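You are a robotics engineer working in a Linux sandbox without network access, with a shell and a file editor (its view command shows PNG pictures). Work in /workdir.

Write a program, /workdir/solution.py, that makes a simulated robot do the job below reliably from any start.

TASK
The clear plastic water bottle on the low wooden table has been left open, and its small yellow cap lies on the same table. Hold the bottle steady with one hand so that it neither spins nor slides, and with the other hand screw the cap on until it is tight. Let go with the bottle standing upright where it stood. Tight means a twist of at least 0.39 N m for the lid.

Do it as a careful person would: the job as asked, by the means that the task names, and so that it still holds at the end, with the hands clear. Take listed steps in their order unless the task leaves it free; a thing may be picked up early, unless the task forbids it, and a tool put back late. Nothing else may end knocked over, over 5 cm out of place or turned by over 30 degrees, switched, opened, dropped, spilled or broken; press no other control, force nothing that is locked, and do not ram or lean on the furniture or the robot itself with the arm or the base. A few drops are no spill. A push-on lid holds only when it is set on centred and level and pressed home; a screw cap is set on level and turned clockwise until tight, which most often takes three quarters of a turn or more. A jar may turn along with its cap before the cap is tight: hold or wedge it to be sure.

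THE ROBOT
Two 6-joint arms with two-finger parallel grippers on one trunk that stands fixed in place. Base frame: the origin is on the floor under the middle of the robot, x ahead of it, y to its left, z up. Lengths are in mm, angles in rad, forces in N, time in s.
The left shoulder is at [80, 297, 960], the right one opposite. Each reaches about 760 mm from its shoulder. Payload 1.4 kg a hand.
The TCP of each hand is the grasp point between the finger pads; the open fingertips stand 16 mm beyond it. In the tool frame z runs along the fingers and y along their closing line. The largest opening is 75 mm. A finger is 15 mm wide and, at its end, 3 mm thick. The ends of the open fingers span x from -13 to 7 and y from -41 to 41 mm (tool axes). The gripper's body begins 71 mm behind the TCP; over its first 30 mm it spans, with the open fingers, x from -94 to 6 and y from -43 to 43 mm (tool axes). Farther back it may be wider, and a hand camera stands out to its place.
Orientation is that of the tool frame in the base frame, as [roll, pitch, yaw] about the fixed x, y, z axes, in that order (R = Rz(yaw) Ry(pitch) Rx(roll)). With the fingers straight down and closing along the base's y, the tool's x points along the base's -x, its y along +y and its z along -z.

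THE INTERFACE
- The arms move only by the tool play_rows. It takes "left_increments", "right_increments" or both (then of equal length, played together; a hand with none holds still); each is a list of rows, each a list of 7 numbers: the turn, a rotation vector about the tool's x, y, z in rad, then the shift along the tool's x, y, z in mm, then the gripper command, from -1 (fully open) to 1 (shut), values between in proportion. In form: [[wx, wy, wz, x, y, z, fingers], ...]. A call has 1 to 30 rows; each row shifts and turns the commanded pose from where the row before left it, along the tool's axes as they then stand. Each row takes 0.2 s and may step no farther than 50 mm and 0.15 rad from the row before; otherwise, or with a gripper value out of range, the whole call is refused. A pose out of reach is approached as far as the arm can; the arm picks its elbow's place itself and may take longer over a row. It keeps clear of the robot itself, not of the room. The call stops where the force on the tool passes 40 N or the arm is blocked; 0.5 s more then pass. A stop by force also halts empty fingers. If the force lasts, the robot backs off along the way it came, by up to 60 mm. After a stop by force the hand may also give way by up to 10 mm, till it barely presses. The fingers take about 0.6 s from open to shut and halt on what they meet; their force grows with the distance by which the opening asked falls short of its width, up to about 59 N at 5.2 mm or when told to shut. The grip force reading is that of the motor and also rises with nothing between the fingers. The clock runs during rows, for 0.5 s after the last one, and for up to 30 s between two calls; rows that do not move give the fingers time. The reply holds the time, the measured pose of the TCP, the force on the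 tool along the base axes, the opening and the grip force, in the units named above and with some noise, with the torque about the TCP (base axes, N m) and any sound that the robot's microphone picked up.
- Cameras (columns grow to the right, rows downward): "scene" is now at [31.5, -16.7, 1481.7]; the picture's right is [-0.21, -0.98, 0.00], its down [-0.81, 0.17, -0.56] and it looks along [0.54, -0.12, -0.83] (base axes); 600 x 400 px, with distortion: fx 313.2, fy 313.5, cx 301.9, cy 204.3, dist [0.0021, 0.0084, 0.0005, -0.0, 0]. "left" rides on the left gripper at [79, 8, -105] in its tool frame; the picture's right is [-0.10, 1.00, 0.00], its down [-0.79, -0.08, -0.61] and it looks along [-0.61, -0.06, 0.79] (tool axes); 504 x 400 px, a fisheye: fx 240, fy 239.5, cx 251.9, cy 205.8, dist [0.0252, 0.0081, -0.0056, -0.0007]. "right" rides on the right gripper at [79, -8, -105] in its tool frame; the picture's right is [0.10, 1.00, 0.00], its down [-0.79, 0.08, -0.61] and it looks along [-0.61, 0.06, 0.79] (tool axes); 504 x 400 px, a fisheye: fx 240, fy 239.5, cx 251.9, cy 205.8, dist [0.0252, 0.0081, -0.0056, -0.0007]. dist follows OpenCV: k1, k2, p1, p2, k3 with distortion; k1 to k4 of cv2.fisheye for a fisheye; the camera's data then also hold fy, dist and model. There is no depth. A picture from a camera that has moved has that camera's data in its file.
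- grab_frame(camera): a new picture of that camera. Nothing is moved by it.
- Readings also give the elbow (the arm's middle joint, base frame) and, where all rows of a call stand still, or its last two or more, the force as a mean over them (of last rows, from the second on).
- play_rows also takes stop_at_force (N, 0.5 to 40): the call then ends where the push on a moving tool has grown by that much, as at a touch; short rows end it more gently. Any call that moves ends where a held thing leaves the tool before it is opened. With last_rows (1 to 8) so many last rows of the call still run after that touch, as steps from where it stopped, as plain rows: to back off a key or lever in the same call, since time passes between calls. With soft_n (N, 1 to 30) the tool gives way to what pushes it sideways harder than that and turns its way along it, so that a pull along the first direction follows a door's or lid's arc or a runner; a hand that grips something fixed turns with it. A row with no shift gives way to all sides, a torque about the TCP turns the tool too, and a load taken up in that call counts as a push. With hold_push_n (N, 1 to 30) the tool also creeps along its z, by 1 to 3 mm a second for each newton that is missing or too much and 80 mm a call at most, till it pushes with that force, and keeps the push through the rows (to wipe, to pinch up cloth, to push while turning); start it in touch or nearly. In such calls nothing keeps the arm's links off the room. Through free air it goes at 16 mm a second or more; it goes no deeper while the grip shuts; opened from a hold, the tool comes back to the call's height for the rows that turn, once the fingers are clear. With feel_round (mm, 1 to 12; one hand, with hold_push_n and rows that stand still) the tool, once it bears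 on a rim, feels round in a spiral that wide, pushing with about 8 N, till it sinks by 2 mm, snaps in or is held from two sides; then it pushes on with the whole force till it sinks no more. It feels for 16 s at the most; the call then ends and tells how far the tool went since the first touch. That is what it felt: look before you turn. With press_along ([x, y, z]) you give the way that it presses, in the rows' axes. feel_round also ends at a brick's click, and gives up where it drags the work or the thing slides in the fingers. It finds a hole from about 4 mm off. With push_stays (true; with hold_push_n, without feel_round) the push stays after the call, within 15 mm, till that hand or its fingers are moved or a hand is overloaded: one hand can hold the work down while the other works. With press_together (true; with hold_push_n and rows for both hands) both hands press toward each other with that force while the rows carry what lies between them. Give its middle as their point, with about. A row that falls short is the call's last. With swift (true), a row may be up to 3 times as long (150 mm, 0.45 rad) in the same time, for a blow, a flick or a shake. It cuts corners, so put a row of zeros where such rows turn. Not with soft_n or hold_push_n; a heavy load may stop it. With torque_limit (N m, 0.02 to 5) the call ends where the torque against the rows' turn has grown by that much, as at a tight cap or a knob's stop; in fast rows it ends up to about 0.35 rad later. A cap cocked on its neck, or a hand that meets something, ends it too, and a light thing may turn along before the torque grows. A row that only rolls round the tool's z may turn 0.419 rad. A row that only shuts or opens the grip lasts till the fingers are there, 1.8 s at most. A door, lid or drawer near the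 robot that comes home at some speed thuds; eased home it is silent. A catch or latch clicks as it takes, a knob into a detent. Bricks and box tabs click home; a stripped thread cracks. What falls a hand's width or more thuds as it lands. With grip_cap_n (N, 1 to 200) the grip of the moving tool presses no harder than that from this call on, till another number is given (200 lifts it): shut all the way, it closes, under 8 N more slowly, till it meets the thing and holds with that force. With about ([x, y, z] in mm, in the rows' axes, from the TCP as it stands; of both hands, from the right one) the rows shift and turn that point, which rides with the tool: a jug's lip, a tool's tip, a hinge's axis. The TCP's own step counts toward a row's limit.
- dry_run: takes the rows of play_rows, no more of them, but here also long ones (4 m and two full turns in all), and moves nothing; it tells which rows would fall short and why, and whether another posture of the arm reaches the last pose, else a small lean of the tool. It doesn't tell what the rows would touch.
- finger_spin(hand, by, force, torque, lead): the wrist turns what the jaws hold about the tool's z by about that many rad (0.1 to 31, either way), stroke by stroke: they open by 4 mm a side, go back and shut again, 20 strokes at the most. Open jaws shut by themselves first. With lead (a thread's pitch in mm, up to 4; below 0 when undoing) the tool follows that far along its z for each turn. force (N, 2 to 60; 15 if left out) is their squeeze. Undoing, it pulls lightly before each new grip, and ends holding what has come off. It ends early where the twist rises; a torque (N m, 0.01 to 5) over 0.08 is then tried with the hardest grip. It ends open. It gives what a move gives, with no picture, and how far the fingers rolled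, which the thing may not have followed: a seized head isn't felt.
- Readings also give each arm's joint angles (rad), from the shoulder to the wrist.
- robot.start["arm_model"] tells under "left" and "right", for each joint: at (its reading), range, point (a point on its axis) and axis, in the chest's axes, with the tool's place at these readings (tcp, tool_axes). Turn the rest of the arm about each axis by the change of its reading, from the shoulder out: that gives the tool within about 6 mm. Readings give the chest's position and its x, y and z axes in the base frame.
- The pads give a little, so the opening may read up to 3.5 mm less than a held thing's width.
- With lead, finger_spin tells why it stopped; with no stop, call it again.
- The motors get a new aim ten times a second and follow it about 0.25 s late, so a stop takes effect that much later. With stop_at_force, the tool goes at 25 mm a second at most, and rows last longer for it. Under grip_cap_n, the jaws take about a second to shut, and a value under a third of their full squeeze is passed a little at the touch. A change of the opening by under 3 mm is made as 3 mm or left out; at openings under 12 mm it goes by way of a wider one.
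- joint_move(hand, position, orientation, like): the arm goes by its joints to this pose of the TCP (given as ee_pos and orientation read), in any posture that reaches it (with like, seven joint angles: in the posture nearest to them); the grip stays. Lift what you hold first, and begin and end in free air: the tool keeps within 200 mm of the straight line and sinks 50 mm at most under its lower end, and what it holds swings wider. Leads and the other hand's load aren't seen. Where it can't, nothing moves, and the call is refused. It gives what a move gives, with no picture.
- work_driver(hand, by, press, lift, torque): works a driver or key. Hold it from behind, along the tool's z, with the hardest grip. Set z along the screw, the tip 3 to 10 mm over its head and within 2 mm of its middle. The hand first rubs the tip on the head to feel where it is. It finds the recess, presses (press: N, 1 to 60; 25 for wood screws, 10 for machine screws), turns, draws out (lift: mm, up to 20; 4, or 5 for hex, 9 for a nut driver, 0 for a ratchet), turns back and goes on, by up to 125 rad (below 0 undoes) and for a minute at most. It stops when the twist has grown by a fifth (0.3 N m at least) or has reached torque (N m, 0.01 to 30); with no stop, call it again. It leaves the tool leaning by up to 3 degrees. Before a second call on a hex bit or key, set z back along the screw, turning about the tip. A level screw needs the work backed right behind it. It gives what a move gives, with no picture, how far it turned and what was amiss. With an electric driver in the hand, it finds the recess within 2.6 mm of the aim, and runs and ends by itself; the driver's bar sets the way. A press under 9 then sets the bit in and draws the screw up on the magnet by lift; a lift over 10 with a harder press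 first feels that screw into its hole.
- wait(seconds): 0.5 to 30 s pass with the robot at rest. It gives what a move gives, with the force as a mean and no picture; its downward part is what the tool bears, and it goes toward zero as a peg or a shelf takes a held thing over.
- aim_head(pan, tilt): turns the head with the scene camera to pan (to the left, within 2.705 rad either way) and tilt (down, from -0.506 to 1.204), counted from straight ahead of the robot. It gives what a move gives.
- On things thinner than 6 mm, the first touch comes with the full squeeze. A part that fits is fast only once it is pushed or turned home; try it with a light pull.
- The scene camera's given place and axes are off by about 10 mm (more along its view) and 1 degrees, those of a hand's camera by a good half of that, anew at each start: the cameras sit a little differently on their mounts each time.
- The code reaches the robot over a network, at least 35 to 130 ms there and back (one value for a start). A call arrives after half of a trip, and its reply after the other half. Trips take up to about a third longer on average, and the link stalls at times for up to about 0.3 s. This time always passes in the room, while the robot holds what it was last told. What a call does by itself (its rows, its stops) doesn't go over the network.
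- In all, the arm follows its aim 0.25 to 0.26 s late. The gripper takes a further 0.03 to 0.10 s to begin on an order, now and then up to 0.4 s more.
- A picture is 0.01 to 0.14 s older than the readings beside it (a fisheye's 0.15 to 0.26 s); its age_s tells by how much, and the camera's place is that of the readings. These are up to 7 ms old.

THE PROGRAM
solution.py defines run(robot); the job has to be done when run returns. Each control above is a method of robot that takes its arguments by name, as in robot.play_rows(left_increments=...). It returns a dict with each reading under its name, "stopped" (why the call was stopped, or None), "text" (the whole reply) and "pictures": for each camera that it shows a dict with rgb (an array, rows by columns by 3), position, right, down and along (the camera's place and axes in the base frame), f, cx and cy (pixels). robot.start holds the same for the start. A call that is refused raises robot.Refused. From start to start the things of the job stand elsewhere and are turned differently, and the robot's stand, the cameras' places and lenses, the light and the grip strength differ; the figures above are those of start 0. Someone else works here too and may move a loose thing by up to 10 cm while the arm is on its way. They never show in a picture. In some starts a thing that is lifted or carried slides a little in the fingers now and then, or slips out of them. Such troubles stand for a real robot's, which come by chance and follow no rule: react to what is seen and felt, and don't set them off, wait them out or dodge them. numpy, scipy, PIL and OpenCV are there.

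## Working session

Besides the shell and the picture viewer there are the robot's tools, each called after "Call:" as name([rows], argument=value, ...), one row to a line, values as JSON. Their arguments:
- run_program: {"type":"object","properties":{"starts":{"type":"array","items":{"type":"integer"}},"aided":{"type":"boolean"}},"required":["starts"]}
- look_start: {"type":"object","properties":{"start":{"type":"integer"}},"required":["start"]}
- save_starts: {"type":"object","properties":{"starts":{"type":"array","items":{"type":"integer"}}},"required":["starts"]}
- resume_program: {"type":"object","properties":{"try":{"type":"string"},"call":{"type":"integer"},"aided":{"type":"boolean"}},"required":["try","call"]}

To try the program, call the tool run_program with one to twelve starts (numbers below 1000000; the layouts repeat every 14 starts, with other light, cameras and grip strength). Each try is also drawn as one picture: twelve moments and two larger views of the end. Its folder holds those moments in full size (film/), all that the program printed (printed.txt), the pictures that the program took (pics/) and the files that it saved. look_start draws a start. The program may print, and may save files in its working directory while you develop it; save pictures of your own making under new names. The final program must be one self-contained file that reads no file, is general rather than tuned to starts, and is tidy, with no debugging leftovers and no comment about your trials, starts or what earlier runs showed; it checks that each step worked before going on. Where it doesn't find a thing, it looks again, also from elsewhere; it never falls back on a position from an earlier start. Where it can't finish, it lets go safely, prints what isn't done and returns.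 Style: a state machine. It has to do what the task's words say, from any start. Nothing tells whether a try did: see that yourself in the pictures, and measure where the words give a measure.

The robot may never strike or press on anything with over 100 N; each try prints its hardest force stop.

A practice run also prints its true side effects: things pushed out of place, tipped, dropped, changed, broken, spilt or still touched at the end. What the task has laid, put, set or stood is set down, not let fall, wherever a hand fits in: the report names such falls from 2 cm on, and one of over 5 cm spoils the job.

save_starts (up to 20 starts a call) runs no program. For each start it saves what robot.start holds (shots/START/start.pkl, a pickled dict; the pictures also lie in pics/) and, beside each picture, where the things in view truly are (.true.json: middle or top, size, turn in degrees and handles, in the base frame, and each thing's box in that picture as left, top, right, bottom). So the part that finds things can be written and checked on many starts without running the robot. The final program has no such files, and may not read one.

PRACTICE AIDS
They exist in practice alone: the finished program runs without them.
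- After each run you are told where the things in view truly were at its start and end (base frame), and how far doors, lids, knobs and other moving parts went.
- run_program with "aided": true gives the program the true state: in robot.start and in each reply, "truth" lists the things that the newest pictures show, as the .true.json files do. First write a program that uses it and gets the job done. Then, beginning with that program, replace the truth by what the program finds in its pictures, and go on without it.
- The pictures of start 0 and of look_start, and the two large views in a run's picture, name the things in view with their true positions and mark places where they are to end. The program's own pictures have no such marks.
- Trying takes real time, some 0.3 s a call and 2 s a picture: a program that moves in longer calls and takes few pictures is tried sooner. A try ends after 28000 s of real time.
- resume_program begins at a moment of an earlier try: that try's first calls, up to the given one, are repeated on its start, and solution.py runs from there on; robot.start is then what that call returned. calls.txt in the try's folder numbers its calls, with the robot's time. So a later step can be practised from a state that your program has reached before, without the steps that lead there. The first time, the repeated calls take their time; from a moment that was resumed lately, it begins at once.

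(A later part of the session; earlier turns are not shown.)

```bash
cd /workdir/dev; cat p3_job.py
```

```text
# ---------------------------------------------------------------- the job

class Failed(Exception):
    """The job cannot be finished."""


class Job:
    """The state machine. Each state is a method that does one step, checks it and returns the next state."""

    MOST_VISITS = {"aim_cap": 16, "set_on": 12, "turn_cap": 40, "regrip": 50, "loosen_cap": 20, "check_home": 3}
    USUAL_VISITS = 8

    def __init__(self, robot):
        self.link = Link(robot)
        self.left, self.right = Hand(self.link, "left"), Hand(self.link, "right")
        self.visits = Counter()
        self.home = None  # where the cap was first seen
        self.cap = self.bottle = self.neck = None  # the cap; the collar as the left and the right hand see it
        self.holds_bottle = False
        self.barred = []  # azimuths from which the hand could not get down to the cap
        self.pick_path = None  # the poses by which the cap was picked up, while it is being carried
        self.held = self.held_tilt = None  # the cap's middle in tool axes, and the tool's tilt that makes it level
        self.misses = 0  # how often the cap did not drop onto the neck
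        self.stroke = self.stroke_ends = None  # azimuths of a stroke, and the collar as it is seen from them
        self.stroke_goal = None  # where the collar was seen at the first stroke's end
        self.torques, self.twist, self.turned, self.gap = [], 0.0, 0.0, np.inf

    def run(self):
        state = self.survey
        try:
            while state:
                name = state.__name__
                self.visits[name] += 1
                if self.visits[name] > self.MOST_VISITS.get(name, self.USUAL_VISITS):
                    raise Failed(f"the step '{name}' kept going wrong")
                state = state()
        except (Failed, Blocked, self.link.robot.Refused, ValueError) as trouble:
            print(f"Not done, the cap is not known to be tight on the standing bottle: {trouble}.")
            self.stand_down()

    # ------------------------------------------------ states

    def survey(self):
        """Find the cap with both hand cameras, which also tells how high the table is."""
        for offset in (None, (0, 0, 80), (-50, -100, 0), (100, 0, 0)):
            if offset:
                self.right.shift(np.r_[offset, 0, 0, 0])
            for hand in (self.left, self.right):
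                view = hand.look()
                place = find_cap(view)
                if place is not None:
                    self.cap = self.cap or Spot(place, 100.0)
                    self.cap.update(view, place)
            if self.cap:
                self.home = self.cap.position
                return self.locate_bottle
        raise Failed("the cap was not found")

    def locate_bottle(self):
        """Look along the table from its left until the bottle shows."""
        level = self.home[2] - CAP_HEIGHT / 2 + COLLAR_LEVEL
        for offset, azimuth in (((-80, 340, 290), -70), ((-70, 470, 290), -75), ((-110, 250, 320), -50),
                                ((-130, 380, 330), -30)):
            pose = self.home + offset, pointing(azimuth * DEG, 40 * DEG)
            if self.left.reaches([pose]):
                self.left.move(*pose)
                view = self.left.look()
                place = find_bottle(view, level)
                if place is not None:
                    self.bottle = Spot(place, 25.0)
                    self.bottle.update(view, fit_collar(view, place)[0], range_error=0.06)
                    return self.hold_bottle
        raise Failed("the bottle was not found")

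    def hold_bottle(self):
        """Come down beside the bottle, watching its collar, then slide the fingers round it and shut them."""
        hand, axes, ahead = self.left, pointing(BOTTLE_AZIMUTH, BOTTLE_TILT), heading(BOTTLE_AZIMUTH)
        for back, up in ((160, 70), (150, -10), (120, -100)):
            hand.move(self.bottle.position - back * ahead + up * UP, axes)
            view = hand.look()
            place, match = seek_collar(view, self.bottle.position)
            if match < 0.85 or not self.bottle.update(view, place, range_error=0.06):
                self.leave_bottle(160 - back)
                return self.locate_bottle
        goal = self.bottle.position - 2 * ahead + (BOTTLE_GRIP_LEVEL - COLLAR_LEVEL) * UP
        hand.move(goal - 65 * ahead, axes)
        hand.settle(goal - 60 * ahead, axes, within=1.5)
        asides = np.arange(-40, 41, 4)
        view, collars = hand.look(), self.bottle.position + asides[:, None] * np.cross(UP, ahead)
        scores = np.max([label_scores(view, collars + up * UP) for up in (-4, 0, 4)], axis=0)
        if scores.max() < 0.5 or abs(asides[scores > scores.max() - 0.1].mean()) > 10:
            self.leave_bottle(90)
            return self.locate_bottle
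        hand.move(goal, axes, stride=10.0)
        hand.settle(goal, axes, within=2.0, tries=3)
        hand.grip(0.0, BOTTLE_SQUEEZE)
        if not self.has_bottle():
            self.leave_bottle(140)
            return self.locate_bottle
        self.holds_bottle = True
        return self.find_neck if self.pick_path else self.locate_cap

    def locate_cap(self):
        """Look down on the table from over the height of the bottle."""
        hand, height = self.right, self.bottle.position[2] + 85
        hand.release(PICK_OPENING)
        self.raise_right(height)
        for middle, offset, azimuth in ((self.cap.position, (-30, -15), 20), (self.home, (0, -120), 20),
                                        (self.bottle.position, (-60, -90), 55), (self.home, (-40, -100), 70),
                                        (self.bottle.position, (-90, -20), 30)):
            pose = np.r_[middle[:2] + offset, height], pointing(azimuth * DEG, 10 * DEG)
            if hand.reaches([pose]):
                hand.move(*pose)
                view = hand.look()
                place = find_cap(view, self.home[2])
                if place is not None:
                    self.cap = Spot(place, 100.0)
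                    self.cap.doubt[2, 2], self.cap.position[2] = 8.0 ** 2, self.home[2]
                    self.cap.update(view, place)
                    return self.take_cap
        return self.make_room("the cap is nowhere on the table")

    def take_cap(self):
        """Come down on the cap, watching it, pinch it just over the table and lift it."""
        hand, azimuth, passed = self.right, self.pick_azimuth(), []
        if azimuth is None:
            return self.make_room("there is no room for the hand round the cap")
        try:
            for stage, search in enumerate((None, 20.0, 10.0, 10.0)):
                pose = self.way_down(azimuth)[stage]
                hand.move(*pose)
                passed.append(pose)
                if stage == 3:
                    hand.settle(*pose, within=2.0, tries=3)
                if search:
                    view = hand.look()
                    place, match = seek(view, cap_outline, self.cap.position, search, 0.8 * search)
                    if match < 0.55 or not self.cap.update(view, place):
                        self.retrace(passed[:-1])
                        return self.locate_cap
            pose = self.way_down(azimuth)[-1]
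            if hand.settle(*pose, within=1.5, tries=3) > 6:
                raise Blocked("the right hand could not get down to the cap")
        except Blocked:
            self.barred.append(azimuth)
            self.retrace(passed)
            return self.locate_cap
        hand.grip(0.0, CARRY_SQUEEZE)
        self.held, self.held_tilt = hand.to_tool(self.cap.position) * [1, 0, 1], CAP_TILT
        if not self.has_cap():
            hand.grip(PICK_OPENING)
        self.retrace(passed)
        if not self.has_cap():
            return self.locate_cap
        self.pick_path, self.misses = [*passed, pose], 0
        return self.find_neck if self.holds_bottle else self.locate_bottle

    def find_neck(self):
        """Carry the cap over the bottle and down toward the neck, watching the collar."""
        hand = self.right
        self.neck = Spot(self.bottle.position, 20.0)
        azimuth = SET_ON_AZIMUTH + (0, 10, -8)[(self.visits["find_neck"] - 1) % 3] * DEG
        for height, search in ((58, 32.0), (38, 12.0)):
            hand.shift(hand.gap(*self.cap_pose(self.neck.position + height * UP, azimuth)), stride=15.0)
            if not self.has_cap():
                return self.locate_cap
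            view = hand.look()
            place, match = seek_collar(view, self.neck.position, across=search)
            if match < 0.75 or not self.neck.update(view, place):
                return self.find_neck
        self.stroke = self.plan_stroke()
        return self.aim_cap

    def aim_cap(self):
        """Hold the cap level just over the neck's rim, a little short of it."""
        hand = self.right
        for _ in range(2):
            hand.settle(*self.cap_pose(self.hover(), SET_ON_AZIMUTH), within=1.5, tries=4)
            if not self.has_cap():
                return self.locate_cap
            view = hand.look()
            place, match = seek_collar(view, self.neck.position, across=5.0, deep=4.0)
            if match < 0.7 or not self.neck.update(view, place):
                return self.find_neck
            if not self.measure_held(view):
                return self.put_cap_back
        return self.set_on

    def set_on(self):
        """Lower the cap, swaying it sideways. Pressed on the rim, the soft wrist slides it ahead until it drops in."""
        hand, ahead = self.right, heading(SET_ON_AZIMUTH)
        aside, sways = np.cross(UP, ahead), np.diff(DEG * np.sin(np.arange(13) * np.pi / 3))
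        hand.settle(*self.cap_pose(self.hover(), SET_ON_AZIMUTH), within=1.5, tries=3)
        for _ in range(10):
            off = hand.to_base(self.held) - self.neck.position
            sunk = off[2] < SEATED_LEVEL
            if not sunk and off @ ahead > 5:
                break
            descent = np.r_[-3 * UP - np.clip(off @ aside, -1.5, 1.5) * aside, 0, 0, 0] / len(sways)
            ended = hand.follow([descent + sway * hand.jacobian[:, 5] * (not sunk) for sway in sways])
            if ended or sunk or not self.has_cap():
                break
        if not self.has_cap():
            return self.locate_cap
        view = hand.look()
        place, match = seek_collar(view, self.neck.position, across=6.0, deep=4.0)
        self.gap = gap_over_collar(view, place)
        if match > 0.6 and self.gap < SEATED_GAP:
            self.stroke_ends = [Spot(self.neck.position, 3.0), Spot(self.neck.position, 3.0)]
            self.pick_path, self.stroke_goal, self.torques, self.twist, self.turned = None, None, [], 0.0, 0.0
            return self.turn_cap
        self.misses += 1
        hand.shift(np.r_[20 * UP, 0, 0, 0], stride=5.0)
        return self.put_cap_back if self.misses == len(HOVER_SHORT) else self.aim_cap

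    def turn_cap(self):
        """One clockwise stroke, in pieces that get shorter as the twist grows. It steers the neck back upright."""
        hand = self.right
        if not self.has_bottle():
            raise Failed("the bottle has left the left hand")
        goal = hand.to_base(self.held) - 2 * UP
        if self.stroke_goal is None:
            goal[:2] = self.neck.position[:2]
        else:
            goal[:2] += np.clip(self.stroke_goal - self.stroke_ends[0].position, -10, 10)[:2]
        left_over, afresh = hand.azimuth - self.stroke[1], self.twist < 0.15
        while left_over > 0.5 * DEG:
            longest = np.clip((AIMED_TWIST + 0.05 - self.twist) / TWIST_PER_TURN, 4 * DEG, 18 * DEG)
            share = 1 / np.ceil(left_over / longest)
            steps = self.arc(-share * left_over, share * (goal - hand.to_base(self.held)))
            before = hand.azimuth
            hand.follow(steps, afresh, torque_limit=TWIST_LIMIT)
            self.turned += before - hand.azimuth
            left_over, afresh = (1 - share) * left_over, False
            if not self.has_cap():
                break
            self.torques.append([hand.reading("wrist_torque")[2], -self.left.reading("wrist_torque")[2]])
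            friction = np.clip(np.median(self.torques[:7], axis=0), -0.25, 0.25)
            self.twist = np.mean(self.torques[-1] - friction)
            if self.twist > AIMED_TWIST:
                return self.check_home
        return self.regrip

    def regrip(self):
        """Let go of the cap, swing the open fingers back round it and take it again."""
        hand, last = self.right, self.stroke_ends[1]
        hand.release(REGRIP_OPENING)
        seen = hand.azimuth < np.mean(self.stroke) and self.see_capped(last)
        if seen and self.stroke_goal is None:
            self.stroke_goal = last.position
        if not self.swing_to(0) and not seen:
            return self.locate_cap
        return self.turn_cap if self.shut_on_cap(0) else self.regrip

    def check_home(self):
        """A cap that is tight has also come down to the collar; one that jams sooner is cocked."""
        self.right.release(REGRIP_OPENING)
        self.neck = Spot(self.neck.position, 5.0)
        if not self.see_capped(self.neck):
            return self.regrip
        return self.let_go if self.gap < HOME_GAP and self.turned > np.pi else self.loosen_cap

    def loosen_cap(self):
        """One stroke back, until the cap is off its thread and can settle level."""
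        hand = self.right
        if not self.swing_to(1):
            return self.regrip
        if self.shut_on_cap(1):
            before = hand.azimuth
            hand.follow(self.arc(self.stroke[0] - before, np.zeros(3)), afresh=True, torque_limit=1.5 * TWIST_LIMIT)
            self.turned -= hand.azimuth - before
        hand.release(REGRIP_OPENING)
        if self.turned > -20 * DEG:
            return self.loosen_cap
        self.twist = self.turned = 0.0
        return self.regrip

    def let_go(self):
        """Take both hands away, and see that the bottle still stands where it was held."""
        hand, held_at = self.right, self.neck.position
        hand.shift(hand.gap(*self.cap_pose(held_at + 45 * UP, np.mean(self.stroke))), stride=5.0)
        self.leave_bottle(110)
        stands = self.see_capped(self.neck) and np.linalg.norm(self.neck.position - held_at) < 25
        self.raise_right(held_at[2] + 130)
        if not stands:
            raise Failed("the bottle is not seen where it stood")
        print(f"Done: the cap is tight, at about {self.twist:.2f} N m, and the bottle stands free.")
        return None

    def put_cap_back(self):
        """Set a cap that hangs badly in the fingers down on the table, to take it anew."""
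        self.set_cap_down()
        return self.locate_cap

    # ------------------------------------------------ checks and plans

    def has_bottle(self):
        return abs(self.left.width + 2 - 2 * BOTTLE_RADIUS) < 4

    def has_cap(self):
        if self.right.opening == 0 and abs(self.right.width + 1 - 2 * CAP_RADIUS) < 3:
            return True
        self.pick_path = None
        return False

    def measure_held(self, view):
        """Follow how the cap slides and tips in the fingers; returns whether it can still be set on."""
        hand = self.right
        axis = hand.axes @ pointing(0.0, self.held_tilt)[2]
        trials = hand.to_base(self.held) + np.arange(-9, 5.1, 0.5)[:, None] * UP
        guess = trials[outline_scores(view, skirt_outline, trials).argmax()]
        place, axis, match = fit_outline(view, skirt_outline, guess, axis, ways=UP[None], hinge=hand.axes[:, 1])
        if match < 0.5:
            return False
        self.held = hand.to_tool(place)
        across, _, along = -axis @ hand.axes
        if abs(np.arctan2(across, along) - self.held_tilt) > 6 * DEG:
            self.held_tilt = np.arctan2(across, along)
        return abs(self.held_tilt - CAP_TILT) < 12 * DEG

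    def see_capped(self, collar):
        """Look whether the cap sits on the neck, and note the collar's place and the gap over it."""
        for across in (10.0, 25.0):
            view = self.right.look()
            place, match = seek(view, capped_outline, collar.position, across, 0.7 * across)
            if match > 0.55:
                collar.update(view, place, range_error=0.035, roam=1.5)
                self.gap = min(gap_over_collar(view, place), SEATED_GAP)
                return True
        return False

    def cap_pose(self, place, azimuth):
        """The pose of the tool that puts the held cap level, with its middle at this place."""
        axes = pointing(azimuth, self.held_tilt)
        return place - axes @ self.held, axes

    def hover(self):
        """Where the cap's middle waits over the rim; after each miss it starts from another distance."""
        return self.neck.position + HOVER_LEVEL * UP - HOVER_SHORT[self.misses] * heading(SET_ON_AZIMUTH)

    def way_down(self, azimuth):
        """Poses from over the bottle's height down to the grip on the cap, which lies on the table."""
        axes, table = pointing(azimuth, CAP_TILT), self.cap.position - CAP_HEIGHT / 2 * UP
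        stages = ((45, BOTTLE_HEIGHT + 50), (45, 115), (25, 55), (0, 18), (0, 4))
        return [(table - back * heading(azimuth) + up * UP - axes @ FINGER_CORNER, axes) for back, up in stages]

    def pick_azimuth(self):
        """The heading for taking the cap that leaves most room round the hand and its wrist, or None."""
        discs = [(self.bottle.position, BOTTLE_RADIUS)]
        if self.holds_bottle:
            discs += [(self.bottle.position - back * heading(BOTTLE_AZIMUTH), HAND_HALF_WIDTH)
                      for back in (50, 100, 150, 200)]

        def room(azimuth):
            gaps = [self.home[0] + FAR_ROOM - self.cap.position[0] - WRIST_SWING * (1 - np.cos(azimuth))]
            for centre, radius in discs:
                along, across, _ = (centre - self.cap.position) @ turn(azimuth * UP)
                gaps.append(np.hypot(max(along - 16, -220 - along, 0), max(abs(across) - HAND_HALF_WIDTH, 0)) - radius)
            return min(gaps)

        azimuths = [a for a in np.arange(-60, 91, 10) * DEG if room(a) > 5 and a not in self.barred]
        azimuths.sort(key=lambda a: 0.2 * abs(a / DEG - 20) - min(room(a), 25))
        return next((a for a in azimuths if self.right.reaches(self.way_down(a))), None)

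    def plan_stroke(self):
        """The azimuths between which the right hand can turn the cap, with reach to spare and clear of the left."""
        place = self.neck.position + 6 * UP

        def free(azimuth, spare):
            return self.right.reaches([self.cap_pose(at, azimuth * DEG) for at in (place, place + spare)])

        first = next((a for a in (80, 72, 66, 60) if free(a + 2, 8 * unit(place - RIGHT_SHOULDER))), 55)
        last = next((a for a in (20, 25, 30, 35, 40) if free(a - 3, np.array([-4, 8, 8]))), 45)
        return first * DEG, last * DEG

    def arc(self, angle, shift):
        """Steps that turn the held cap about its own upright axis while they shift it."""
        count = max(int(np.ceil(abs(angle) / (4 * DEG))), 2)
        arm = self.right.position - self.right.to_base(self.held)
        arms = turn(np.linspace(0, angle, count + 1)[:, None] * UP) @ arm
        return [np.r_[step + shift / count, angle / count * UP] for step in np.diff(arms, axis=0)]

    # ------------------------------------------------ motions

    def grip_pose(self, end):
        """The pose that takes the cap on the neck at this end of the stroke, with the fingers clear of the collar."""
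        axes = pointing(self.stroke[end], CAP_TILT)
        return self.stroke_ends[end].position + (COLLAR_WIDTH / 2 + self.gap + 3) * UP - axes @ FINGER_CORNER, axes

    def swing_to(self, end):
        """Swing the open fingers round the cap to this end of the stroke; returns whether the cap shows there."""
        self.right.shift(self.right.gap(*self.grip_pose(end)))
        return self.see_capped(self.stroke_ends[end])

    def shut_on_cap(self, end):
        hand, pose = self.right, self.grip_pose(end)
        if hand.settle(*pose, within=2.0, level=DEG, tries=5) > 4:
            return False
        hand.grip(0.0, TURN_SQUEEZE)
        middle = self.stroke_ends[end].position + (COLLAR_WIDTH / 2 + self.gap + CAP_HEIGHT / 2) * UP
        self.held = hand.to_tool(middle) * [1, 0, 1]
        return self.has_cap()

    def retrace(self, path):
        for pose in reversed(path):
            self.right.shift(self.right.gap(*pose), stride=15.0)

    def raise_right(self, height):
        if self.right.position[2] < height - 20:
            self.right.shift(np.r_[0, 0, height - self.right.position[2], 0, 0, 0])

    def leave_bottle(self, back):
        """Open the left hand, draw it back this far and raise it over the bottle's height."""
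        hand = self.left
        hand.release(FULL_OPENING)
        self.holds_bottle = False
        hand.shift(np.r_[-back * heading(BOTTLE_AZIMUTH), 0, 0, 0], stride=15.0)
        hand.shift(np.r_[0, 0, self.bottle.position[2] + 80 - hand.position[2], 0, 0, 0])

    def make_room(self, trouble):
        """Take the left hand out of the way and look for the cap again; if it is away already, give up."""
        if not self.holds_bottle:
            raise Failed(trouble)
        self.leave_bottle(150)
        return self.locate_cap

    def set_cap_down(self):
        path, self.pick_path = self.pick_path, None
        self.raise_right(self.bottle.position[2] + 90)
        self.retrace(path[::-1])
        self.right.release(PICK_OPENING)
        self.retrace(path[:-1])

    def stand_down(self):
        """Leave everything resting, with the hands clear."""
        if self.pick_path and self.has_cap():
            self.set_cap_down()
        self.right.release(REGRIP_OPENING)
        if self.bottle:
            self.leave_bottle(110 if self.left.position[2] < self.bottle.position[2] else 0)
            self.raise_right(self.bottle.position[2] + 130)


def run(robot):
    Job(robot).run()
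```

```bash
cd /workdir/dev; cat p2_hand.py; cat dbg.py
```

```text
# ---------------------------------------------------------------- hands

def heading(azimuth):
    return np.array([np.cos(azimuth), np.sin(azimuth), 0.0])


def pointing(azimuth, tilt):
    """Tool axes with the closing line level and the fingers raised by tilt from straight down, toward azimuth."""
    return turn(azimuth * UP) @ turn([0.0, -tilt, 0.0]) @ np.diag([-1.0, 1.0, -1.0])


def divided(motion, stride, angle):
    """A shift and turn as equal steps of at most this size."""
    count = int(np.ceil(max(np.linalg.norm(motion[:3]) / stride, np.linalg.norm(motion[3:]) / angle, 1e-6)))
    return [motion / count] * count


def in_joints(jacobian, motion):
    return np.linalg.lstsq(jacobian, motion, rcond=None)[0]


class Blocked(Exception):
    """A hand could not get where it was sent."""


class Link:
    """The robot and its newest readings."""

    def __init__(self, robot):
        self.robot, self.readings = robot, robot.start

    def call(self, control, **arguments):
        self.readings = getattr(self.robot, control)(**arguments)
        return self.readings


class Hand:
    """One arm with its gripper and camera. It learns from each picture how far its readings lean."""

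    # Unknown turns: of each joint, of the tool on the wrist, and the play, which is new after each move.
    LEAN_SPREAD = np.array([0.5, 0.7, 0.1, 0.7, 3, 3, 3] + [0.4] * 3 + [0.35] * 3) * DEG
    # How far friction keeps each joint behind its command.
    DEAD_BANDS = np.array([0.22, 0.65, 0.0, 0.3, 0.45, 0.35, 0.28]) * DEG

    def __init__(self, link, side):
        self.link, self.side = link, side
        self.joints = link.robot.start["arm_model"][side]
        self.opening = FULL_OPENING
        self.leans, self.doubt = np.zeros(13), np.diag(self.LEAN_SPREAD ** 2)
        view = View(link.robot.start["pictures"][side])
        self.given_place = self.read_axes.T @ (view.origin - self.position)
        self.camera_axes = self.read_axes.T @ view.axes
        self.shifts = []
        self.aim, self.aim_known, self.slack = (self.position, self.read_axes), True, np.zeros(7)

    def reading(self, name):
        return np.array(self.link.readings[f"{self.side}_{name}"], float)

    @property
    def position(self):
        return self.reading("ee_pos")

    @property
    def width(self):
        return float(self.reading("width"))

    @property
    def azimuth(self):
        return np.arctan2(self.axes[1, 2], self.axes[0, 2])

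    @property
    def read_axes(self):
        return Rotation.from_euler("xyz", self.reading("orientation")).as_matrix()

    @property
    def jacobian(self):
        return self.jacobian_at(self.reading("joint angles"))

    def jacobian_at(self, angles):
        """The tool's shift and turn for a turn of each joint."""
        rotation, shift, points, axes = np.eye(3), np.zeros(3), [], []
        for at, point, axis, angle in zip(self.joints["at"], self.joints["point"], self.joints["axis"], angles):
            points.append(rotation @ point + shift)
            axes.append(rotation @ axis)
            rotation = rotation @ turn(np.multiply(axis, angle - at))
            shift = points[-1] - rotation @ point
        return np.c_[np.cross(axes, rotation @ self.joints["tcp"] + shift - points), axes].T

    @property
    def lean_axes(self):
        return np.c_[self.jacobian[3:], self.read_axes, np.eye(3)]

    @property
    def lag(self):
        """The shift and turn by which the tool trails its command."""
        return np.r_[self.aim[0] - self.position, turn_vector(self.aim[1] @ self.read_axes.T)]

    @property
    def axes(self):
        return turn(self.lean_axes @ self.leans) @ self.read_axes

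    def to_base(self, point):
        return self.position + self.axes @ point

    def to_tool(self, point):
        return (point - self.position) @ self.axes

    def look(self):
        """A picture taken at rest, placed where the camera truly is."""
        self.link.call("wait", seconds=0.5)
        view = View(self.link.robot.grab_frame(camera=self.side)["pictures"][self.side])
        if len(self.shifts) < 3 and self.opening > FULL_OPENING - 1:
            shift = camera_shift(view.placed(self.given_place, self.camera_axes), self.width)
            self.shifts += [] if shift is None else [shift]
        self.learn_lean(view)
        place = self.given_place + (np.median(self.shifts, axis=0) if self.shifts else 0)
        return view.placed(self.to_base(place), self.axes @ self.camera_axes)

    def learn_lean(self, view):
        self.leans[10:], self.doubt[10:], self.doubt[:, 10:] = 0, 0, 0
        self.doubt[10:, 10:] = np.diag(self.LEAN_SPREAD[10:] ** 2)
        model, expected = self.lean_axes, self.axes @ self.camera_axes
        spread = model @ self.doubt @ model.T
        search = np.clip(np.ceil(3 * np.sqrt(spread.diagonal().max()) / DEG), 2, 10) * DEG
        seen, firmness = true_axes(view.placed(view.origin, expected), search)
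        surprise = turn_vector(seen @ expected.T)
        weight = np.linalg.inv(spread + 2 * np.linalg.inv(firmness + np.eye(3)) + (0.15 * DEG) ** 2 * np.eye(3))
        if surprise @ weight @ surprise < 30:
            gain = self.doubt @ model.T @ weight
            self.leans, self.doubt = self.leans + gain @ surprise, self.doubt - gain @ model @ self.doubt

    def increments(self, rows):
        fingers = 1 - 2 * self.opening / FULL_OPENING
        return {f"{self.side}_increments": [[*map(float, row), fingers] for row in rows]}

    def play(self, rows, **options):
        """Play rows (turn and shift) with the present opening; returns whether they ended early."""
        for first in range(0, len(rows), 30):
            part = rows[first:first + 30]
            reply = self.link.call("play_rows", **self.increments(part), **options)
            if reply["stopped"] or "out of reach" in reply["text"]:
                self.aim, self.aim_known = (self.position, self.read_axes), bool(reply["stopped"])
                return True
            for row in part:
                self.aim = self.aim[0] + self.aim[1] @ row[3:], self.aim[1] @ turn(row[:3])
        return False

    def rows(self, steps):
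        """Rows for these steps, each a shift and a turn in base axes."""
        axes, rows = self.aim[1], []
        for step in steps:
            rows.append(np.r_[step[3:] @ axes, step[:3] @ axes])
            axes = turn(step[3:]) @ axes
        return rows

    def gap(self, position, axes):
        return np.r_[position - self.position, turn_vector(axes @ self.axes.T)]

    def follow(self, steps, afresh=False, **options):
        """Go along these steps, each joint's command leading by its dead band.

        The lag that has built up is kept, and with it any push, unless the move starts afresh.
        """
        start, lag = self.reading("joint angles"), in_joints(self.jacobian, self.lag)
        angles, jacobian, slack = start, self.jacobian, lag if afresh else self.slack
        commands = []
        for step in steps:
            lead, travel = jacobian @ slack, in_joints(jacobian, step)
            angles = angles + travel
            slack = slack + (self.DEAD_BANDS * np.sign(travel) - slack) * np.minimum(np.abs(travel) / (0.12 * DEG), 1)
            jacobian = self.jacobian_at(angles)
            commands += divided(step + jacobian @ slack - lead, 45.0, 0.14)
        ended = self.play(self.rows(commands), **options)
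        if not (self.aim_known or ended) and afresh and len(steps) > 2:
            lead = jacobian @ slack
            self.aim, self.aim_known = (self.position + lead[:3], turn(lead[3:]) @ self.read_axes), True
        stuck = np.abs(self.reading("joint angles") - start) < 0.25 * DEG
        slack = np.where(stuck, self.slack + in_joints(self.jacobian, self.lag) - lag, slack)
        self.slack = np.clip(slack, -self.DEAD_BANDS, self.DEAD_BANDS)
        return ended

    def shift(self, motion, stride=30.0):
        return self.follow(divided(motion, stride, 0.1), afresh=True)

    def move(self, position, axes, stride=30.0):
        """Go straight to a pose. If something is in the way, come back and raise Blocked."""
        origin = self.position, self.axes
        if self.shift(self.gap(position, axes), stride) or np.linalg.norm(position - self.position) > 25:
            self.shift(self.gap(*origin), stride)
            raise Blocked(f"the {self.side} hand could not get through")

    def reaches(self, poses):
        """Whether the arm can go through these poses without meeting its limits or the robot itself."""
        before = [(self.position, self.axes), *poses]
        steps = [np.r_[end[0] - start[0], turn_vector(end[1] @ start[1].T)] for start, end in zip(before, poses)]
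        steps[0] -= self.lag
        return "fall short" not in self.link.robot.dry_run(**self.increments(self.rows(steps)))["text"]

    def settle(self, position, axes, within=1.2, level=0.6 * DEG, tries=7):
        """Move on until the readings agree with the goal; returns how far off it stays."""
        for _ in range(tries):
            gap = self.gap(position, axes)
            if np.linalg.norm(gap[3:]) < level:
                if np.linalg.norm(gap[:3]) < within:
                    break
                gap[3:] = 0
            if self.follow(divided(gap / 4, 5.0, 0.1) * 4):  # slowly, since the arm overshoots a quick step
                break
        return float(np.linalg.norm(position - self.position))

    def grip(self, opening, force=200.0):
        self.opening = opening
        for _ in range(3):
            if not self.play(np.zeros((4, 6)), grip_cap_n=force):
                break

    def release(self, opening):
        """Stop pushing on what is held, then open."""
        if self.opening == 0:
            self.play(self.rows(divided(-self.lag, 10.0, 0.05)))
            self.slack = np.zeros(7)
        if self.opening != opening:
            self.grip(opening)


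class Spot:
    """Where a thing is, as one hand has seen it. A picture tells its bearing far better than its range."""

    def __init__(self, position, spread):
        self.position, self.doubt, self.seen_from = np.array(position, float), spread ** 2 * np.eye(3), None

    def update(self, view, position, range_error=0.025, roam=0.5):
        """Take in a sighting; returns False if it is so far off that the thing must have moved."""
        distance, ray = np.linalg.norm(position - view.origin), unit(position - view.origin)
        travel = 0.0 if self.seen_from is None else np.linalg.norm(view.origin - self.seen_from)
        doubt = self.doubt + (roam + 0.015 * travel) ** 2 * np.eye(3)
        along = distance * range_error * max(1.0, distance / 170)
        noise = (0.004 * distance) ** 2 * np.eye(3) + along ** 2 * np.outer(ray, ray)
        surprise, weight = position - self.position, np.linalg.inv(doubt + noise)
        self.seen_from = view.origin
        if surprise @ weight @ surprise > 40:
            self.position, self.doubt = position, noise
            return False
        gain = doubt @ weight
        self.position, self.doubt = self.position + gain @ surprise, doubt - gain @ doubt
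        return True


# ---- development only
import pickle, traceback
np.set_printoptions(precision=1,suppress=True,linewidth=200)
LOG=[]; TAG=['']; CALLS=[]; EV=[]; TRUTH={}
class Proxy:
    def __init__(s,robot): s._r=robot
    def __getattr__(s,n): return getattr(s._r,n)
    def grab_frame(s,**a):
        r=s._r.grab_frame(**a); TRUTH.clear()
        TRUTH.update({t['name']:(t['centre'],t['yaw'],t['tilt']) for t in r.get('truth') or [] if t['name'] in('lid','water bottle')})
        return r
    def dry_run(s,**a):
        r=s._r.dry_run(**a); EV.append((TAG[0],len(LOG),len(CALLS),'dry',r['text'][:200])); return r
_look=Hand.look
def look(self):
    v=_look(self); r=self.link.readings
    LOG.append(dict(tag=TAG[0],hand=self.side,view={k:getattr(v,k) for k in('rgb','origin','axes','focal','centre','lens')},p=self.position,R=self.axes,opening=self.opening,
       truth=dict(TRUTH),call=len(CALLS),r={k:x for k,x in r.items() if k not in('pictures','text','arm_model','truth')}))
    EV.append((TAG[0],len(LOG),len(CALLS),'look',(self.side,self.position,dict(TRUTH))))
    return v
Hand.look=look
_call=Link.call
def call(self,control,**a):
    r=_call(self,control,**a)
    CALLS.append((TAG[0],control,a,{k:x for k,x in r.items() if k not in('pictures','arm_model','truth')}))
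    odd=[l[:200] for l in r['text'].split('\n') if not l.startswith(('left_','right_','chest','time','right joints','left joints','head'))]
    if odd: EV.append((TAG[0],len(LOG),len(CALLS),'odd',odd))
    return r
Link.call=call
DEPTH=[0]
def traced(f,name):
    def g(*a,**k):
        DEPTH[0]+=1
        try: out=f(*a,**k)
        finally: DEPTH[0]-=1
        if not DEPTH[0]: EV.append((TAG[0],len(LOG),len(CALLS),name,(out,a[0].position.copy()) if name=='update' else out))
        return out
    return g
for n in ('find_cap','find_bottle','seek','seek_collar','fit_collar','fit_outline','gap_over_collar','label_scores'): globals()[n]=traced(globals()[n],n)
Spot.update=traced(Spot.update,'update'); Hand.settle=traced(Hand.settle,'settle')
SEQ=[]; JOB=[None]
_follow=Hand.follow
def follow(self,steps,afresh=False,**o):
    goal=self.position+np.sum(steps,0)[:3]
    out=_follow(self,steps,afresh,**o); j=JOB[0]
    if afresh: EV.append((TAG[0],len(LOG),len(CALLS),'miss',self.position-goal))
    if TAG[0]=='set_on': EV.append((TAG[0],len(LOG),len(CALLS),'off',(self.to_base(j.held)-j.neck.position)@turn(SET_ON_AZIMUTH*UP)))
    if TAG[0]=='turn_cap': EV.append((TAG[0],len(LOG),len(CALLS),'tq',(round(self.azimuth/DEG),self.reading('wrist_torque')[2],j.left.reading('wrist_torque')[2])))
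    return out
Hand.follow=follow
def staged(f):
    def g(self):
        JOB[0]=self; TAG[0]=f.__name__; SEQ.append(f.__name__); out=f(self)
        EV.append((TAG[0],len(LOG),len(CALLS),'END',dict(held=self.held,tilt=self.held_tilt and round(self.held_tilt/DEG,1),turned=round(self.turned/DEG),twist=round(float(self.twist),2),stroke=self.stroke and np.array(self.stroke)/DEG,neck=self.neck and self.neck.position)))
        return out
    g.__name__=f.__name__; return g
for n in ('survey locate_bottle hold_bottle locate_cap take_cap find_neck aim_cap set_on turn_cap regrip check_home let_go put_cap_back stand_down loosen_cap').split():
    if hasattr(Job,n): setattr(Job,n,staged(getattr(Job,n)))
def run(robot):
    for x in (LOG,CALLS,EV,SEQ): x.clear()
    try: Job(Proxy(robot)).run()
    finally:
        print(' '.join(SEQ).replace('turn_cap regrip','T').replace('aim_cap set_on','S').replace('survey locate_bottle hold_bottle locate_cap take_cap find_neck','..'))
        pickle.dump(LOG,open('log.pkl','wb')); pickle.dump(EV,open('ev.pkl','wb'))
        pickle.dump(({k:x for k,x in robot.start.items() if k!='pictures'},CALLS),open('calls.pkl','wb'))
```

```bash
cd /workdir/dev; cat p1_vision.py
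```

```text
# ---------------------------------------------------------------- geometry

def unit(v):
    v = np.asarray(v, float)
    return v / np.maximum(np.linalg.norm(v, axis=-1, keepdims=True), 1e-12)


def turn(rotation_vector):
    return Rotation.from_rotvec(rotation_vector).as_matrix()


def turn_vector(matrix):
    return Rotation.from_matrix(matrix).as_rotvec()


def circle(radius, angles, axis=UP):
    """Points of a circle about the origin, square to an axis that is nearly upright."""
    first = unit(np.cross([0.0, 1.0, 0.0], axis))
    angles = np.asarray(angles)[..., None]
    return radius * (np.cos(angles) * first + np.sin(angles) * np.cross(axis, first))


# ---------------------------------------------------------------- pictures

class View:
    """A picture of a hand's fisheye camera and the pose that it is taken to have."""

    def __init__(self, picture):
        self.rgb = np.ascontiguousarray(picture["rgb"])
        self.origin = np.array(picture["position"], float)
        axes = np.array([picture["right"], picture["down"], picture["along"]], float).T
        self.axes = Rotation.from_matrix(axes).as_matrix()
        self.focal = np.array([picture["f"], picture["fy"]], float)
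        self.centre = np.array([picture["cx"], picture["cy"]], float)
        self.lens = np.r_[np.asarray(picture["dist"], float)[3::-1], 1.0]

    def placed(self, origin, axes):
        view = copy.copy(self)
        view.origin, view.axes = origin, axes
        return view

    def project(self, points):
        local = (np.asarray(points, float) - self.origin) @ self.axes
        side = np.hypot(local[..., 0], local[..., 1]) + 1e-9
        angle = np.arctan2(side, local[..., 2])
        scale = angle * np.polyval(self.lens, angle ** 2) / side
        return local[..., :2] * scale[..., None] * self.focal + self.centre

    def rays(self, pixels):
        flat = (np.asarray(pixels, float) - self.centre) / self.focal
        bent = np.linalg.norm(flat, axis=-1, keepdims=True) + 1e-9
        angle = bent
        for _ in range(6):
            angle = bent / np.polyval(self.lens, angle ** 2)
        return np.concatenate([flat * np.sin(angle) / bent, np.cos(angle)], -1) @ self.axes.T

    def shows(self, pixels, margin=2):
        size = np.array(self.rgb.shape[1::-1])
        inside = np.all((pixels > margin) & (pixels < size - 1 - margin), axis=-1)
        return inside & (np.linalg.norm((pixels - self.centre) / self.focal, axis=-1) < 1.09)

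    @cached_property
    def colours(self):
        return cv2.GaussianBlur(self.rgb.astype(np.float32), (0, 0), 0.6)

    @cached_property
    def shade(self):
        return np.sqrt(self.colours.mean(-1) + 4)

    @cached_property
    def yellow(self):
        """How far blue falls short of green, whatever the brightness."""
        _, green, blue = cv2.split(self.colours)
        return (green - blue) / (green + blue + 20)

    @cached_property
    def green(self):
        red, green, blue = cv2.split(self.colours)
        return (green - np.maximum(red, blue)) / (green + 20)

    @cached_property
    def on_hand(self):
        """The pixels that the camera's own gripper may cover."""
        region = np.zeros(self.rgb.shape[:2], np.uint8)
        corners = [(50, 400), (45, 280), (155, 150), (350, 150), (460, 280), (455, 400)]
        cv2.fillPoly(region, [np.array(corners)], 1)
        region &= self.colours.max(-1) < 80
        region[330:, 110:395] = 1
        return cv2.dilate(region, np.ones((7, 7))) > 0


def sample(image, pixels):
    return ndimage.map_coordinates(image, [pixels[..., 1], pixels[..., 0]], order=1, mode="nearest")


def find_edges(image, pixels, normals, reach):
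    """Along each normal: how far off the steepest rise of the image lies, and how steep it is."""
    steps = np.arange(-reach - 0.5, reach + 0.51, 0.25)
    profiles = sample(image, pixels[:, None] + normals[:, None] * steps[:, None])
    slopes, steps = profiles[:, 4:] - profiles[:, :-4], steps[2:-2]
    steepest = slopes.max(1)
    near = np.abs(steps - steps[slopes.argmax(1)][:, None]) < 2
    weights = np.clip(slopes - 0.5 * steepest[:, None], 0, None) * near
    return (weights * steps).sum(1) / (weights.sum(1) + 1e-9), steepest


def true_axes(view, search):
    """The camera's axes as the room's level and upright edges tell them, and how firmly (inverse covariance)."""
    grey = (255 * (cv2.cvtColor(view.rgb, cv2.COLOR_RGB2GRAY) / 255.0) ** 0.75).astype(np.uint8)
    grey = cv2.resize(grey, None, fx=2, fy=2, interpolation=cv2.INTER_CUBIC)
    found = cv2.createLineSegmentDetector(cv2.LSD_REFINE_STD, 0.6, 0.8, 1.2).detect(grey)[0]
    ends = np.zeros((0, 2, 2)) if found is None else (found.reshape(-1, 2, 2) + 0.5) / 2 - 0.5
    along = ends[:, :1] + (ends[:, 1:] - ends[:, :1]) * np.linspace(0, 1, 7)[:, None]
    hidden = (sample(view.on_hand.astype(np.float32), along) > 0.5) | ~view.shows(along, 0)
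    lengths = np.linalg.norm(ends[:, 0] - ends[:, 1], axis=1)
    keep = (lengths > 12) & (hidden.mean(1) < 0.3)
    if keep.sum() < 15:
        return view.axes, np.zeros((3, 3))
    first, last, lengths = view.rays(ends[keep, 0]), view.rays(ends[keep, 1]), lengths[keep]
    normals, middles = unit(np.cross(first, last)), unit(first + last)
    noise = np.hypot(0.004, 1.2 / lengths ** 1.5)

    def slants(rotations):
        back = np.swapaxes(rotations, -1, -2)
        levers = np.sqrt(np.maximum(1 - (middles @ back) ** 2, 0.02))
        return normals @ back / levers, levers

    grid = np.arange(-search, search + 1e-6, DEG)
    trials = turn(np.stack(np.meshgrid(grid, grid, grid), -1).reshape(-1, 3))
    misses = np.abs(slants(trials)[0]).min(-1) / np.hypot(noise, 0.012)
    rotation = trials[(np.exp(-0.5 * misses ** 2) @ np.minimum(lengths, 80)).argmax()]
    for width in (3, 3, 2.5, 2, 2, 2, 2, 2):
        errors, levers = slants(rotation)
        own = np.arange(len(errors)), np.abs(errors).argmin(1)
        jacobian = np.cross(normals @ rotation.T, np.eye(3)[own[1]]) / levers[own][:, None]
        weights = (noise * (1 + (errors[own] / (width * noise)) ** 2)) ** -2
        firmness = jacobian.T @ (jacobian * weights[:, None])
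        rotation = turn(-np.linalg.solve(firmness + 100 * np.eye(3), jacobian.T @ (weights * errors[own]))) @ rotation
    return rotation @ view.axes, firmness


def camera_shift(view, opening):
    """How far the camera sits off its given place, by the outline of its own fingers. The view is in tool axes."""
    points, tangents = [], []
    for side in (-1, 1):
        corners = (FINGER_OUTLINE + [0, opening / 2, 0]) * [1, side, 1]
        for start, end, count in zip(corners, corners[1:], FINGER_SAMPLES):
            points += [start + (end - start) * (i + 0.5) / count for i in range(count)]
            tangents += [side * unit(end - start)] * count
    points, tangents = np.array(points), np.array(tangents)
    along = unit(view.project(points + tangents) - view.project(points))
    normals = np.stack([-along[:, 1], along[:, 0]], -1)

    across, deep = np.arange(-12, 12.1, 1), np.arange(-27, 27.1, 1.5)
    trials = np.stack(np.meshgrid(across, across, deep), -1).reshape(-1, 3) @ view.axes.T
    pixels = view.project(points - trials[:, None])
    contrast = sample(view.shade, pixels + 1.5 * normals) - sample(view.shade, pixels - 1.5 * normals)
    shift = trials[np.tanh(contrast / 2).mean(1).argmax()]
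    for reach in (3, 2, 2):
        pixels = view.project(points - shift)
        offsets, steepness = find_edges(view.shade, pixels, normals, reach)
        edges, weights = pixels + normals * offsets[:, None], np.clip(steepness / 1.5, 0, 1)
        fit = least_squares(lambda s: ((edges - view.project(points - s)) * normals).sum(1) * weights,
                            shift, loss="soft_l1", f_scale=0.3)
        shift = fit.x
    return shift if np.mean((np.abs(fit.fun) < 0.7) & (weights > 0.3)) > 0.7 else None


def cap_outline(view, centre, axis):
    """Points of the cap, from its middle, that form its outline in the view, and the outward normals there."""
    angles = np.linspace(0, 2 * np.pi, 72, endpoint=False)
    half = CAP_HEIGHT / 2
    rims = ((CAP_RADIUS, -half), (CAP_RADIUS, half - 1.2), (CAP_RADIUS - 1.2, half))
    body = np.vstack([circle(radius, angles, axis) + level * axis for radius, level in rims])
    pixels = view.project(centre + body)
    hull = cv2.convexHull(pixels.astype(np.float32), returnPoints=False).ravel()
    hull = np.r_[hull, hull[0]]
    path = np.r_[0, np.cumsum(np.linalg.norm(np.diff(pixels[hull], axis=0), axis=1))]
    marks = np.linspace(0, path[-1], 80, endpoint=False)
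    points = np.stack([np.interp(marks, path, body[hull, i]) for i in range(3)], -1)
    pixels = view.project(centre + points)
    along = unit(np.roll(pixels, -1, 0) - np.roll(pixels, 1, 0))
    normals = np.stack([along[:, 1], -along[:, 0]], -1)
    return points, normals * np.sign(((pixels - pixels.mean(0)) * normals).sum(1))[:, None]


def near_side(view, centre, axis, angles):
    """Outward directions round an axis, at these angles from the one that faces the camera."""
    toward = view.origin - centre
    return circle(1.0, np.arctan2(toward[1], toward[0]) + np.asarray(angles) * DEG, axis)


def with_normals(view, centre, points, outward):
    return points, unit(view.project(centre + points + outward) - view.project(centre + points))


def skirt_outline(view, centre, axis):
    """The cap's near lower edge, which shows even when fingers hold its sides."""
    points = CAP_RADIUS * near_side(view, centre, axis, np.linspace(-72, 72, 40)) - CAP_HEIGHT / 2 * axis
    return with_normals(view, centre, points, -axis)


def capped_outline(view, centre, axis):
    """The collar's near lower edge and the sides of the cap that sits over it, from the collar's middle."""
    rim = COLLAR_RADIUS * near_side(view, centre, axis, np.linspace(-60, 60, 24)) - COLLAR_WIDTH / 2 * axis
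    graze = np.arccos(CAP_RADIUS / np.linalg.norm((view.origin - centre)[:2])) / DEG
    outward = near_side(view, centre, axis, np.repeat([-graze, graze], 12))
    sides = CAP_RADIUS * outward + np.tile(np.linspace(6.5, 12.5, 12), 2)[:, None] * axis
    return with_normals(view, centre, np.r_[rim, sides], np.r_[np.tile(-axis, (24, 1)), outward])


def fit_outline(view, outline, centre, axis=UP, ways=np.eye(3), hinge=np.zeros(3), reaches=(4, 3, 2, 2)):
    """Fit a yellow thing's outline by moving it along the given ways and tipping it about the hinge.

    Returns its middle, its axis and the share of the outline that was found.
    """
    for reach in reaches:
        points, normals = outline(view, centre, axis)
        pixels = view.project(centre + points)
        offsets, steepness = find_edges(-view.yellow, pixels, normals, reach)
        edges = pixels + normals * offsets[:, None]
        weights = np.clip(steepness / 0.06, 0, 1) * view.shows(pixels)

        def misses(x):
            moved = view.project(centre + x[1:] @ ways + points @ turn(hinge * x[0] * DEG).T)
            return np.r_[((edges - moved) * normals).sum(1) * weights, 0.01 * x]

        fit = least_squares(misses, np.zeros(len(ways) + 1), loss="cauchy", f_scale=0.2 * reach)
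        centre, axis = centre + fit.x[1:] @ ways, turn(hinge * fit.x[0] * DEG) @ axis
    return centre, axis, float(np.mean((np.abs(fit.fun[:len(points)]) < 0.9) & (weights > 0.4)))


def thin_parts(image, size):
    size = int(size) // 2 * 2 + 5
    return cv2.morphologyEx(image, cv2.MORPH_TOPHAT, cv2.getStructuringElement(cv2.MORPH_ELLIPSE, (size, size)))


def collar_scores(view, centres):
    """How much like the bottle's yellow collar the view looks at each of these places (0 to 1)."""
    toward = view.origin - centres
    thin = thin_parts(view.yellow, 2 * COLLAR_WIDTH * view.focal[0] / np.median(np.linalg.norm(toward, axis=1)))
    thin = np.tanh(thin / 0.12) * ~view.on_hand
    ring = circle(1.0, np.arctan2(toward[:, 1], toward[:, 0])[:, None] + np.linspace(-95, 95, 15) * DEG)
    pixels = view.project(centres[:, None] + COLLAR_RADIUS * ring)
    below = view.project(centres[:, None] + (COLLAR_RADIUS + 3) * ring - 3.5 * UP)
    above = view.project(centres[:, None] + (COLLAR_RADIUS - 3) * ring + 4.5 * UP)
    ridge = sample(thin, pixels) - 0.5 * (sample(thin, below) + sample(thin, above))
    return (ridge * view.shows(pixels)).mean(1)


def around_ray(view, point, across, deep):
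    """Trial places about a point: close together across the line of sight, and more sparsely along it."""
    ray = unit(point - view.origin)
    side = unit(np.cross(ray, view.axes[:, 1]))
    step = np.linalg.norm(point - view.origin) / view.focal[0]
    near = np.arange(-across, across + step, 1.3 * step)
    trials = np.stack(np.meshgrid(near, near, np.linspace(-deep, deep, 7)), -1).reshape(-1, 3)
    return point + trials @ np.array([side, np.cross(ray, side), ray])


def fit_collar(view, centre):
    """Fit the side of the collar that faces the camera: its middle, and how well it matches (0 to 1)."""
    centre = np.array(centre, float)
    toward = view.origin - centre
    around = np.repeat(np.linspace(-105, 105, 61) * DEG, 5)
    ring = circle(1.0, np.arctan2(toward[1], toward[0]) + around)
    points = COLLAR_RADIUS * ring + np.tile(np.linspace(-0.4, 0.4, 5) * COLLAR_WIDTH, 61)[:, None] * UP
    facing = np.abs((ring * unit(toward - points)).sum(1)) + 0.15
    shadings = facing * np.array([np.ones_like(around), np.sin(around), np.cos(around), np.sin(2 * around)])
    _, green, blue = cv2.split(view.colours)
    thin = thin_parts(green - blue, 3 * COLLAR_WIDTH * view.focal[0] / np.linalg.norm(toward))
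    match = 0.0
    for _ in range(2):
        pixels = view.project(centre + points)
        if not view.shows(pixels).all():
            return centre, 0.0
        mask = np.zeros(thin.shape, np.uint8)
        mask[tuple(pixels.round().astype(int).T[::-1])] = 1
        rows, columns = np.nonzero(cv2.dilate(mask, cv2.getStructuringElement(cv2.MORPH_ELLIPSE, (9, 9))))
        seen = thin[rows, columns] / (thin[rows, columns].std() + 1e-6)
        xs, ys = np.arange(columns.min(), columns.max() + 1), np.arange(rows.min(), rows.max() + 1)

        def misses(x):
            at = view.project(centre + x[:3] + points)
            in_x, in_y = (np.exp(-0.5 * ((grid - at[:, [i]]) / x[3]) ** 2) for i, grid in enumerate((xs, ys)))
            drawn = ((in_y.T * shadings[:, None]) @ in_x)[:, rows - ys[0], columns - xs[0]]
            basis = np.c_[drawn.T, np.ones(len(seen))]
            return basis @ np.linalg.lstsq(basis, seen, rcond=None)[0] - seen

        fit = least_squares(misses, [0, 0, 0, 1.1], bounds=([-15, -15, -15, 0.5], [15, 15, 15, 2.0]),
                            loss="soft_l1", f_scale=0.4, xtol=1e-3, ftol=1e-4, max_nfev=25)
        centre, match = centre + fit.x[:3], 1 - float(np.mean(fit.fun ** 2))
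    return centre, match


def seek_collar(view, guess, across=20.0, deep=15.0):
    """Find the collar near a guess. Its far side shows through the neck, so a doubtful match is not the last."""
    trials = around_ray(view, guess, across, deep)
    pixels, scores, fits = view.project(trials), collar_scores(view, trials), []
    for _ in range(3):
        fits.append(fit_collar(view, trials[scores.argmax()]))
        if fits[-1][1] > 0.88:
            break
        scores[np.linalg.norm(pixels - pixels[scores.argmax()], axis=1) < 6] = -1
    return max(fits, key=lambda fit: fit[1])


def outline_scores(view, outline, centres):
    """How well a yellow thing's outline shows at each of these places, which lie in about one direction."""
    points, normals = (part[::2] for part in outline(view, centres.mean(0), UP))
    pixels = view.project(centres[:, None] + points)
    outside = np.max([sample(view.yellow, pixels + step * normals) for step in (2, 6, 10)], axis=0)
    return (np.tanh((sample(view.yellow, pixels - 2 * normals) - outside) / 0.2) * view.shows(pixels)).mean(1)


def seek(view, outline, guess, across=20.0, deep=15.0):
    """Find an outline near a guess: its middle, and the share of it that was found."""
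    trials = around_ray(view, guess, across, deep)
    scores = outline_scores(view, outline, trials)
    centre, _, match = fit_outline(view, outline, trials[scores.argmax()], reaches=(3, 2, 2))
    return centre, match if scores.max() > 0.3 else 0.0


def gap_over_collar(view, collar):
    """How much of the clear neck shows between the collar and the cap's lower edge."""
    levels = np.arange(-3, 22, 0.2)
    ring = COLLAR_RADIUS * near_side(view, collar, UP, np.linspace(-35, 35, 15))
    profile = sample(view.yellow, view.project(collar + ring + levels[:, None, None] * UP)).mean(1)
    low, full = profile[levels < 3].argmax(), profile[levels > 3].max()
    share = np.clip((full - profile) / (full - min(profile.min(), 0.1)) * 1.5 - 0.25, 0, 1)
    on_cap = ndimage.maximum_filter1d(share, 25, origin=-12, mode="nearest") < 0.5
    return 0.2 * float(share[low:low + on_cap[low:].argmax() + 10].sum()) if on_cap[low:].any() else np.inf


def on_table_side(points):
    """Whether places lie in front of the robot, where its hands can work."""
    x, y, z = np.moveaxis(points, -1, 0)
    return (x > 200) & (x < 720) & (np.abs(y) < 450) & (z > 250) & (z < 900)


def find_cap(view, level=None):
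    """Search the whole picture for the cap; level is the height of its middle, where that is known."""
    blobs = cv2.GaussianBlur(thin_parts(view.yellow * ~view.on_hand, 70), (0, 0), 3)
    rows, columns = np.nonzero((blobs == ndimage.maximum_filter(blobs, 15)) & (blobs > 0.1))
    order = np.argsort(-blobs[rows, columns])[:25]
    best, best_score = None, 0.55
    for ray in view.rays(np.c_[columns, rows][order]):
        places = view.origin + ray * np.geomspace(110, 900, 24)[:, None]
        places = places[on_table_side(places) & (True if level is None else np.abs(places[:, 2] - level) < 45)]
        if len(places):
            guess = places[outline_scores(view, cap_outline, places).argmax()]
            trials = around_ray(view, guess, 9.0, 0.1 * np.linalg.norm(guess - view.origin))
            scores = outline_scores(view, cap_outline, trials)
            if scores.max() > best_score:
                best, best_score = trials[scores.argmax()], scores.max()
    if best is None:
        return None
    centre, _, match = fit_outline(view, cap_outline, best, reaches=(3, 2, 2))
    return centre if match > 0.6 else None


def label_scores(view, collars):
    """How well the green band at the label's foot shows under each of these places of the collar (0 to 1)."""
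    toward = view.origin - collars
    ring = circle(BOTTLE_RADIUS, np.arctan2(toward[:, 1], toward[:, 0])[:, None] + np.linspace(-70, 70, 11) * DEG)
    pixels = view.project(collars[:, None] + ring + (LABEL_BAND_LEVEL - COLLAR_LEVEL) * UP)
    green = np.tanh(cv2.dilate(np.clip(view.green, 0, None), np.ones((7, 3))) / 0.08)
    return (sample(green, pixels) * view.shows(pixels)).mean(1)


def find_bottle(view, level):
    """Search the whole picture for the bottle's collar, which lies at about this height."""
    thin = thin_parts(view.yellow, 6) * ~view.on_hand
    near_yellow = cv2.dilate((thin > 0.08).astype(np.uint8), np.ones((15, 15)))[::3, ::3]
    rays = view.rays(3 * np.argwhere(near_yellow)[:, ::-1])
    found = []
    for distance in np.geomspace(170, 650, 20):
        places = view.origin + rays * distance
        places = places[on_table_side(places) & (np.abs(places[:, 2] - level) < 35)]
        if len(places):
            scores = collar_scores(view, places) * label_scores(view, places)
            found.append((scores.max(), places[scores.argmax()]))
    best, best_score = None, 0.1
    for _, guess in sorted(found, key=lambda one: -one[0])[:5]:
        trials = around_ray(view, guess, 6.0, 0.06 * np.linalg.norm(guess - view.origin))
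        scores = collar_scores(view, trials) * label_scores(view, trials)
        if scores.max() > best_score:
            best, best_score = trials[scores.argmax()], scores.max()
    return best
```

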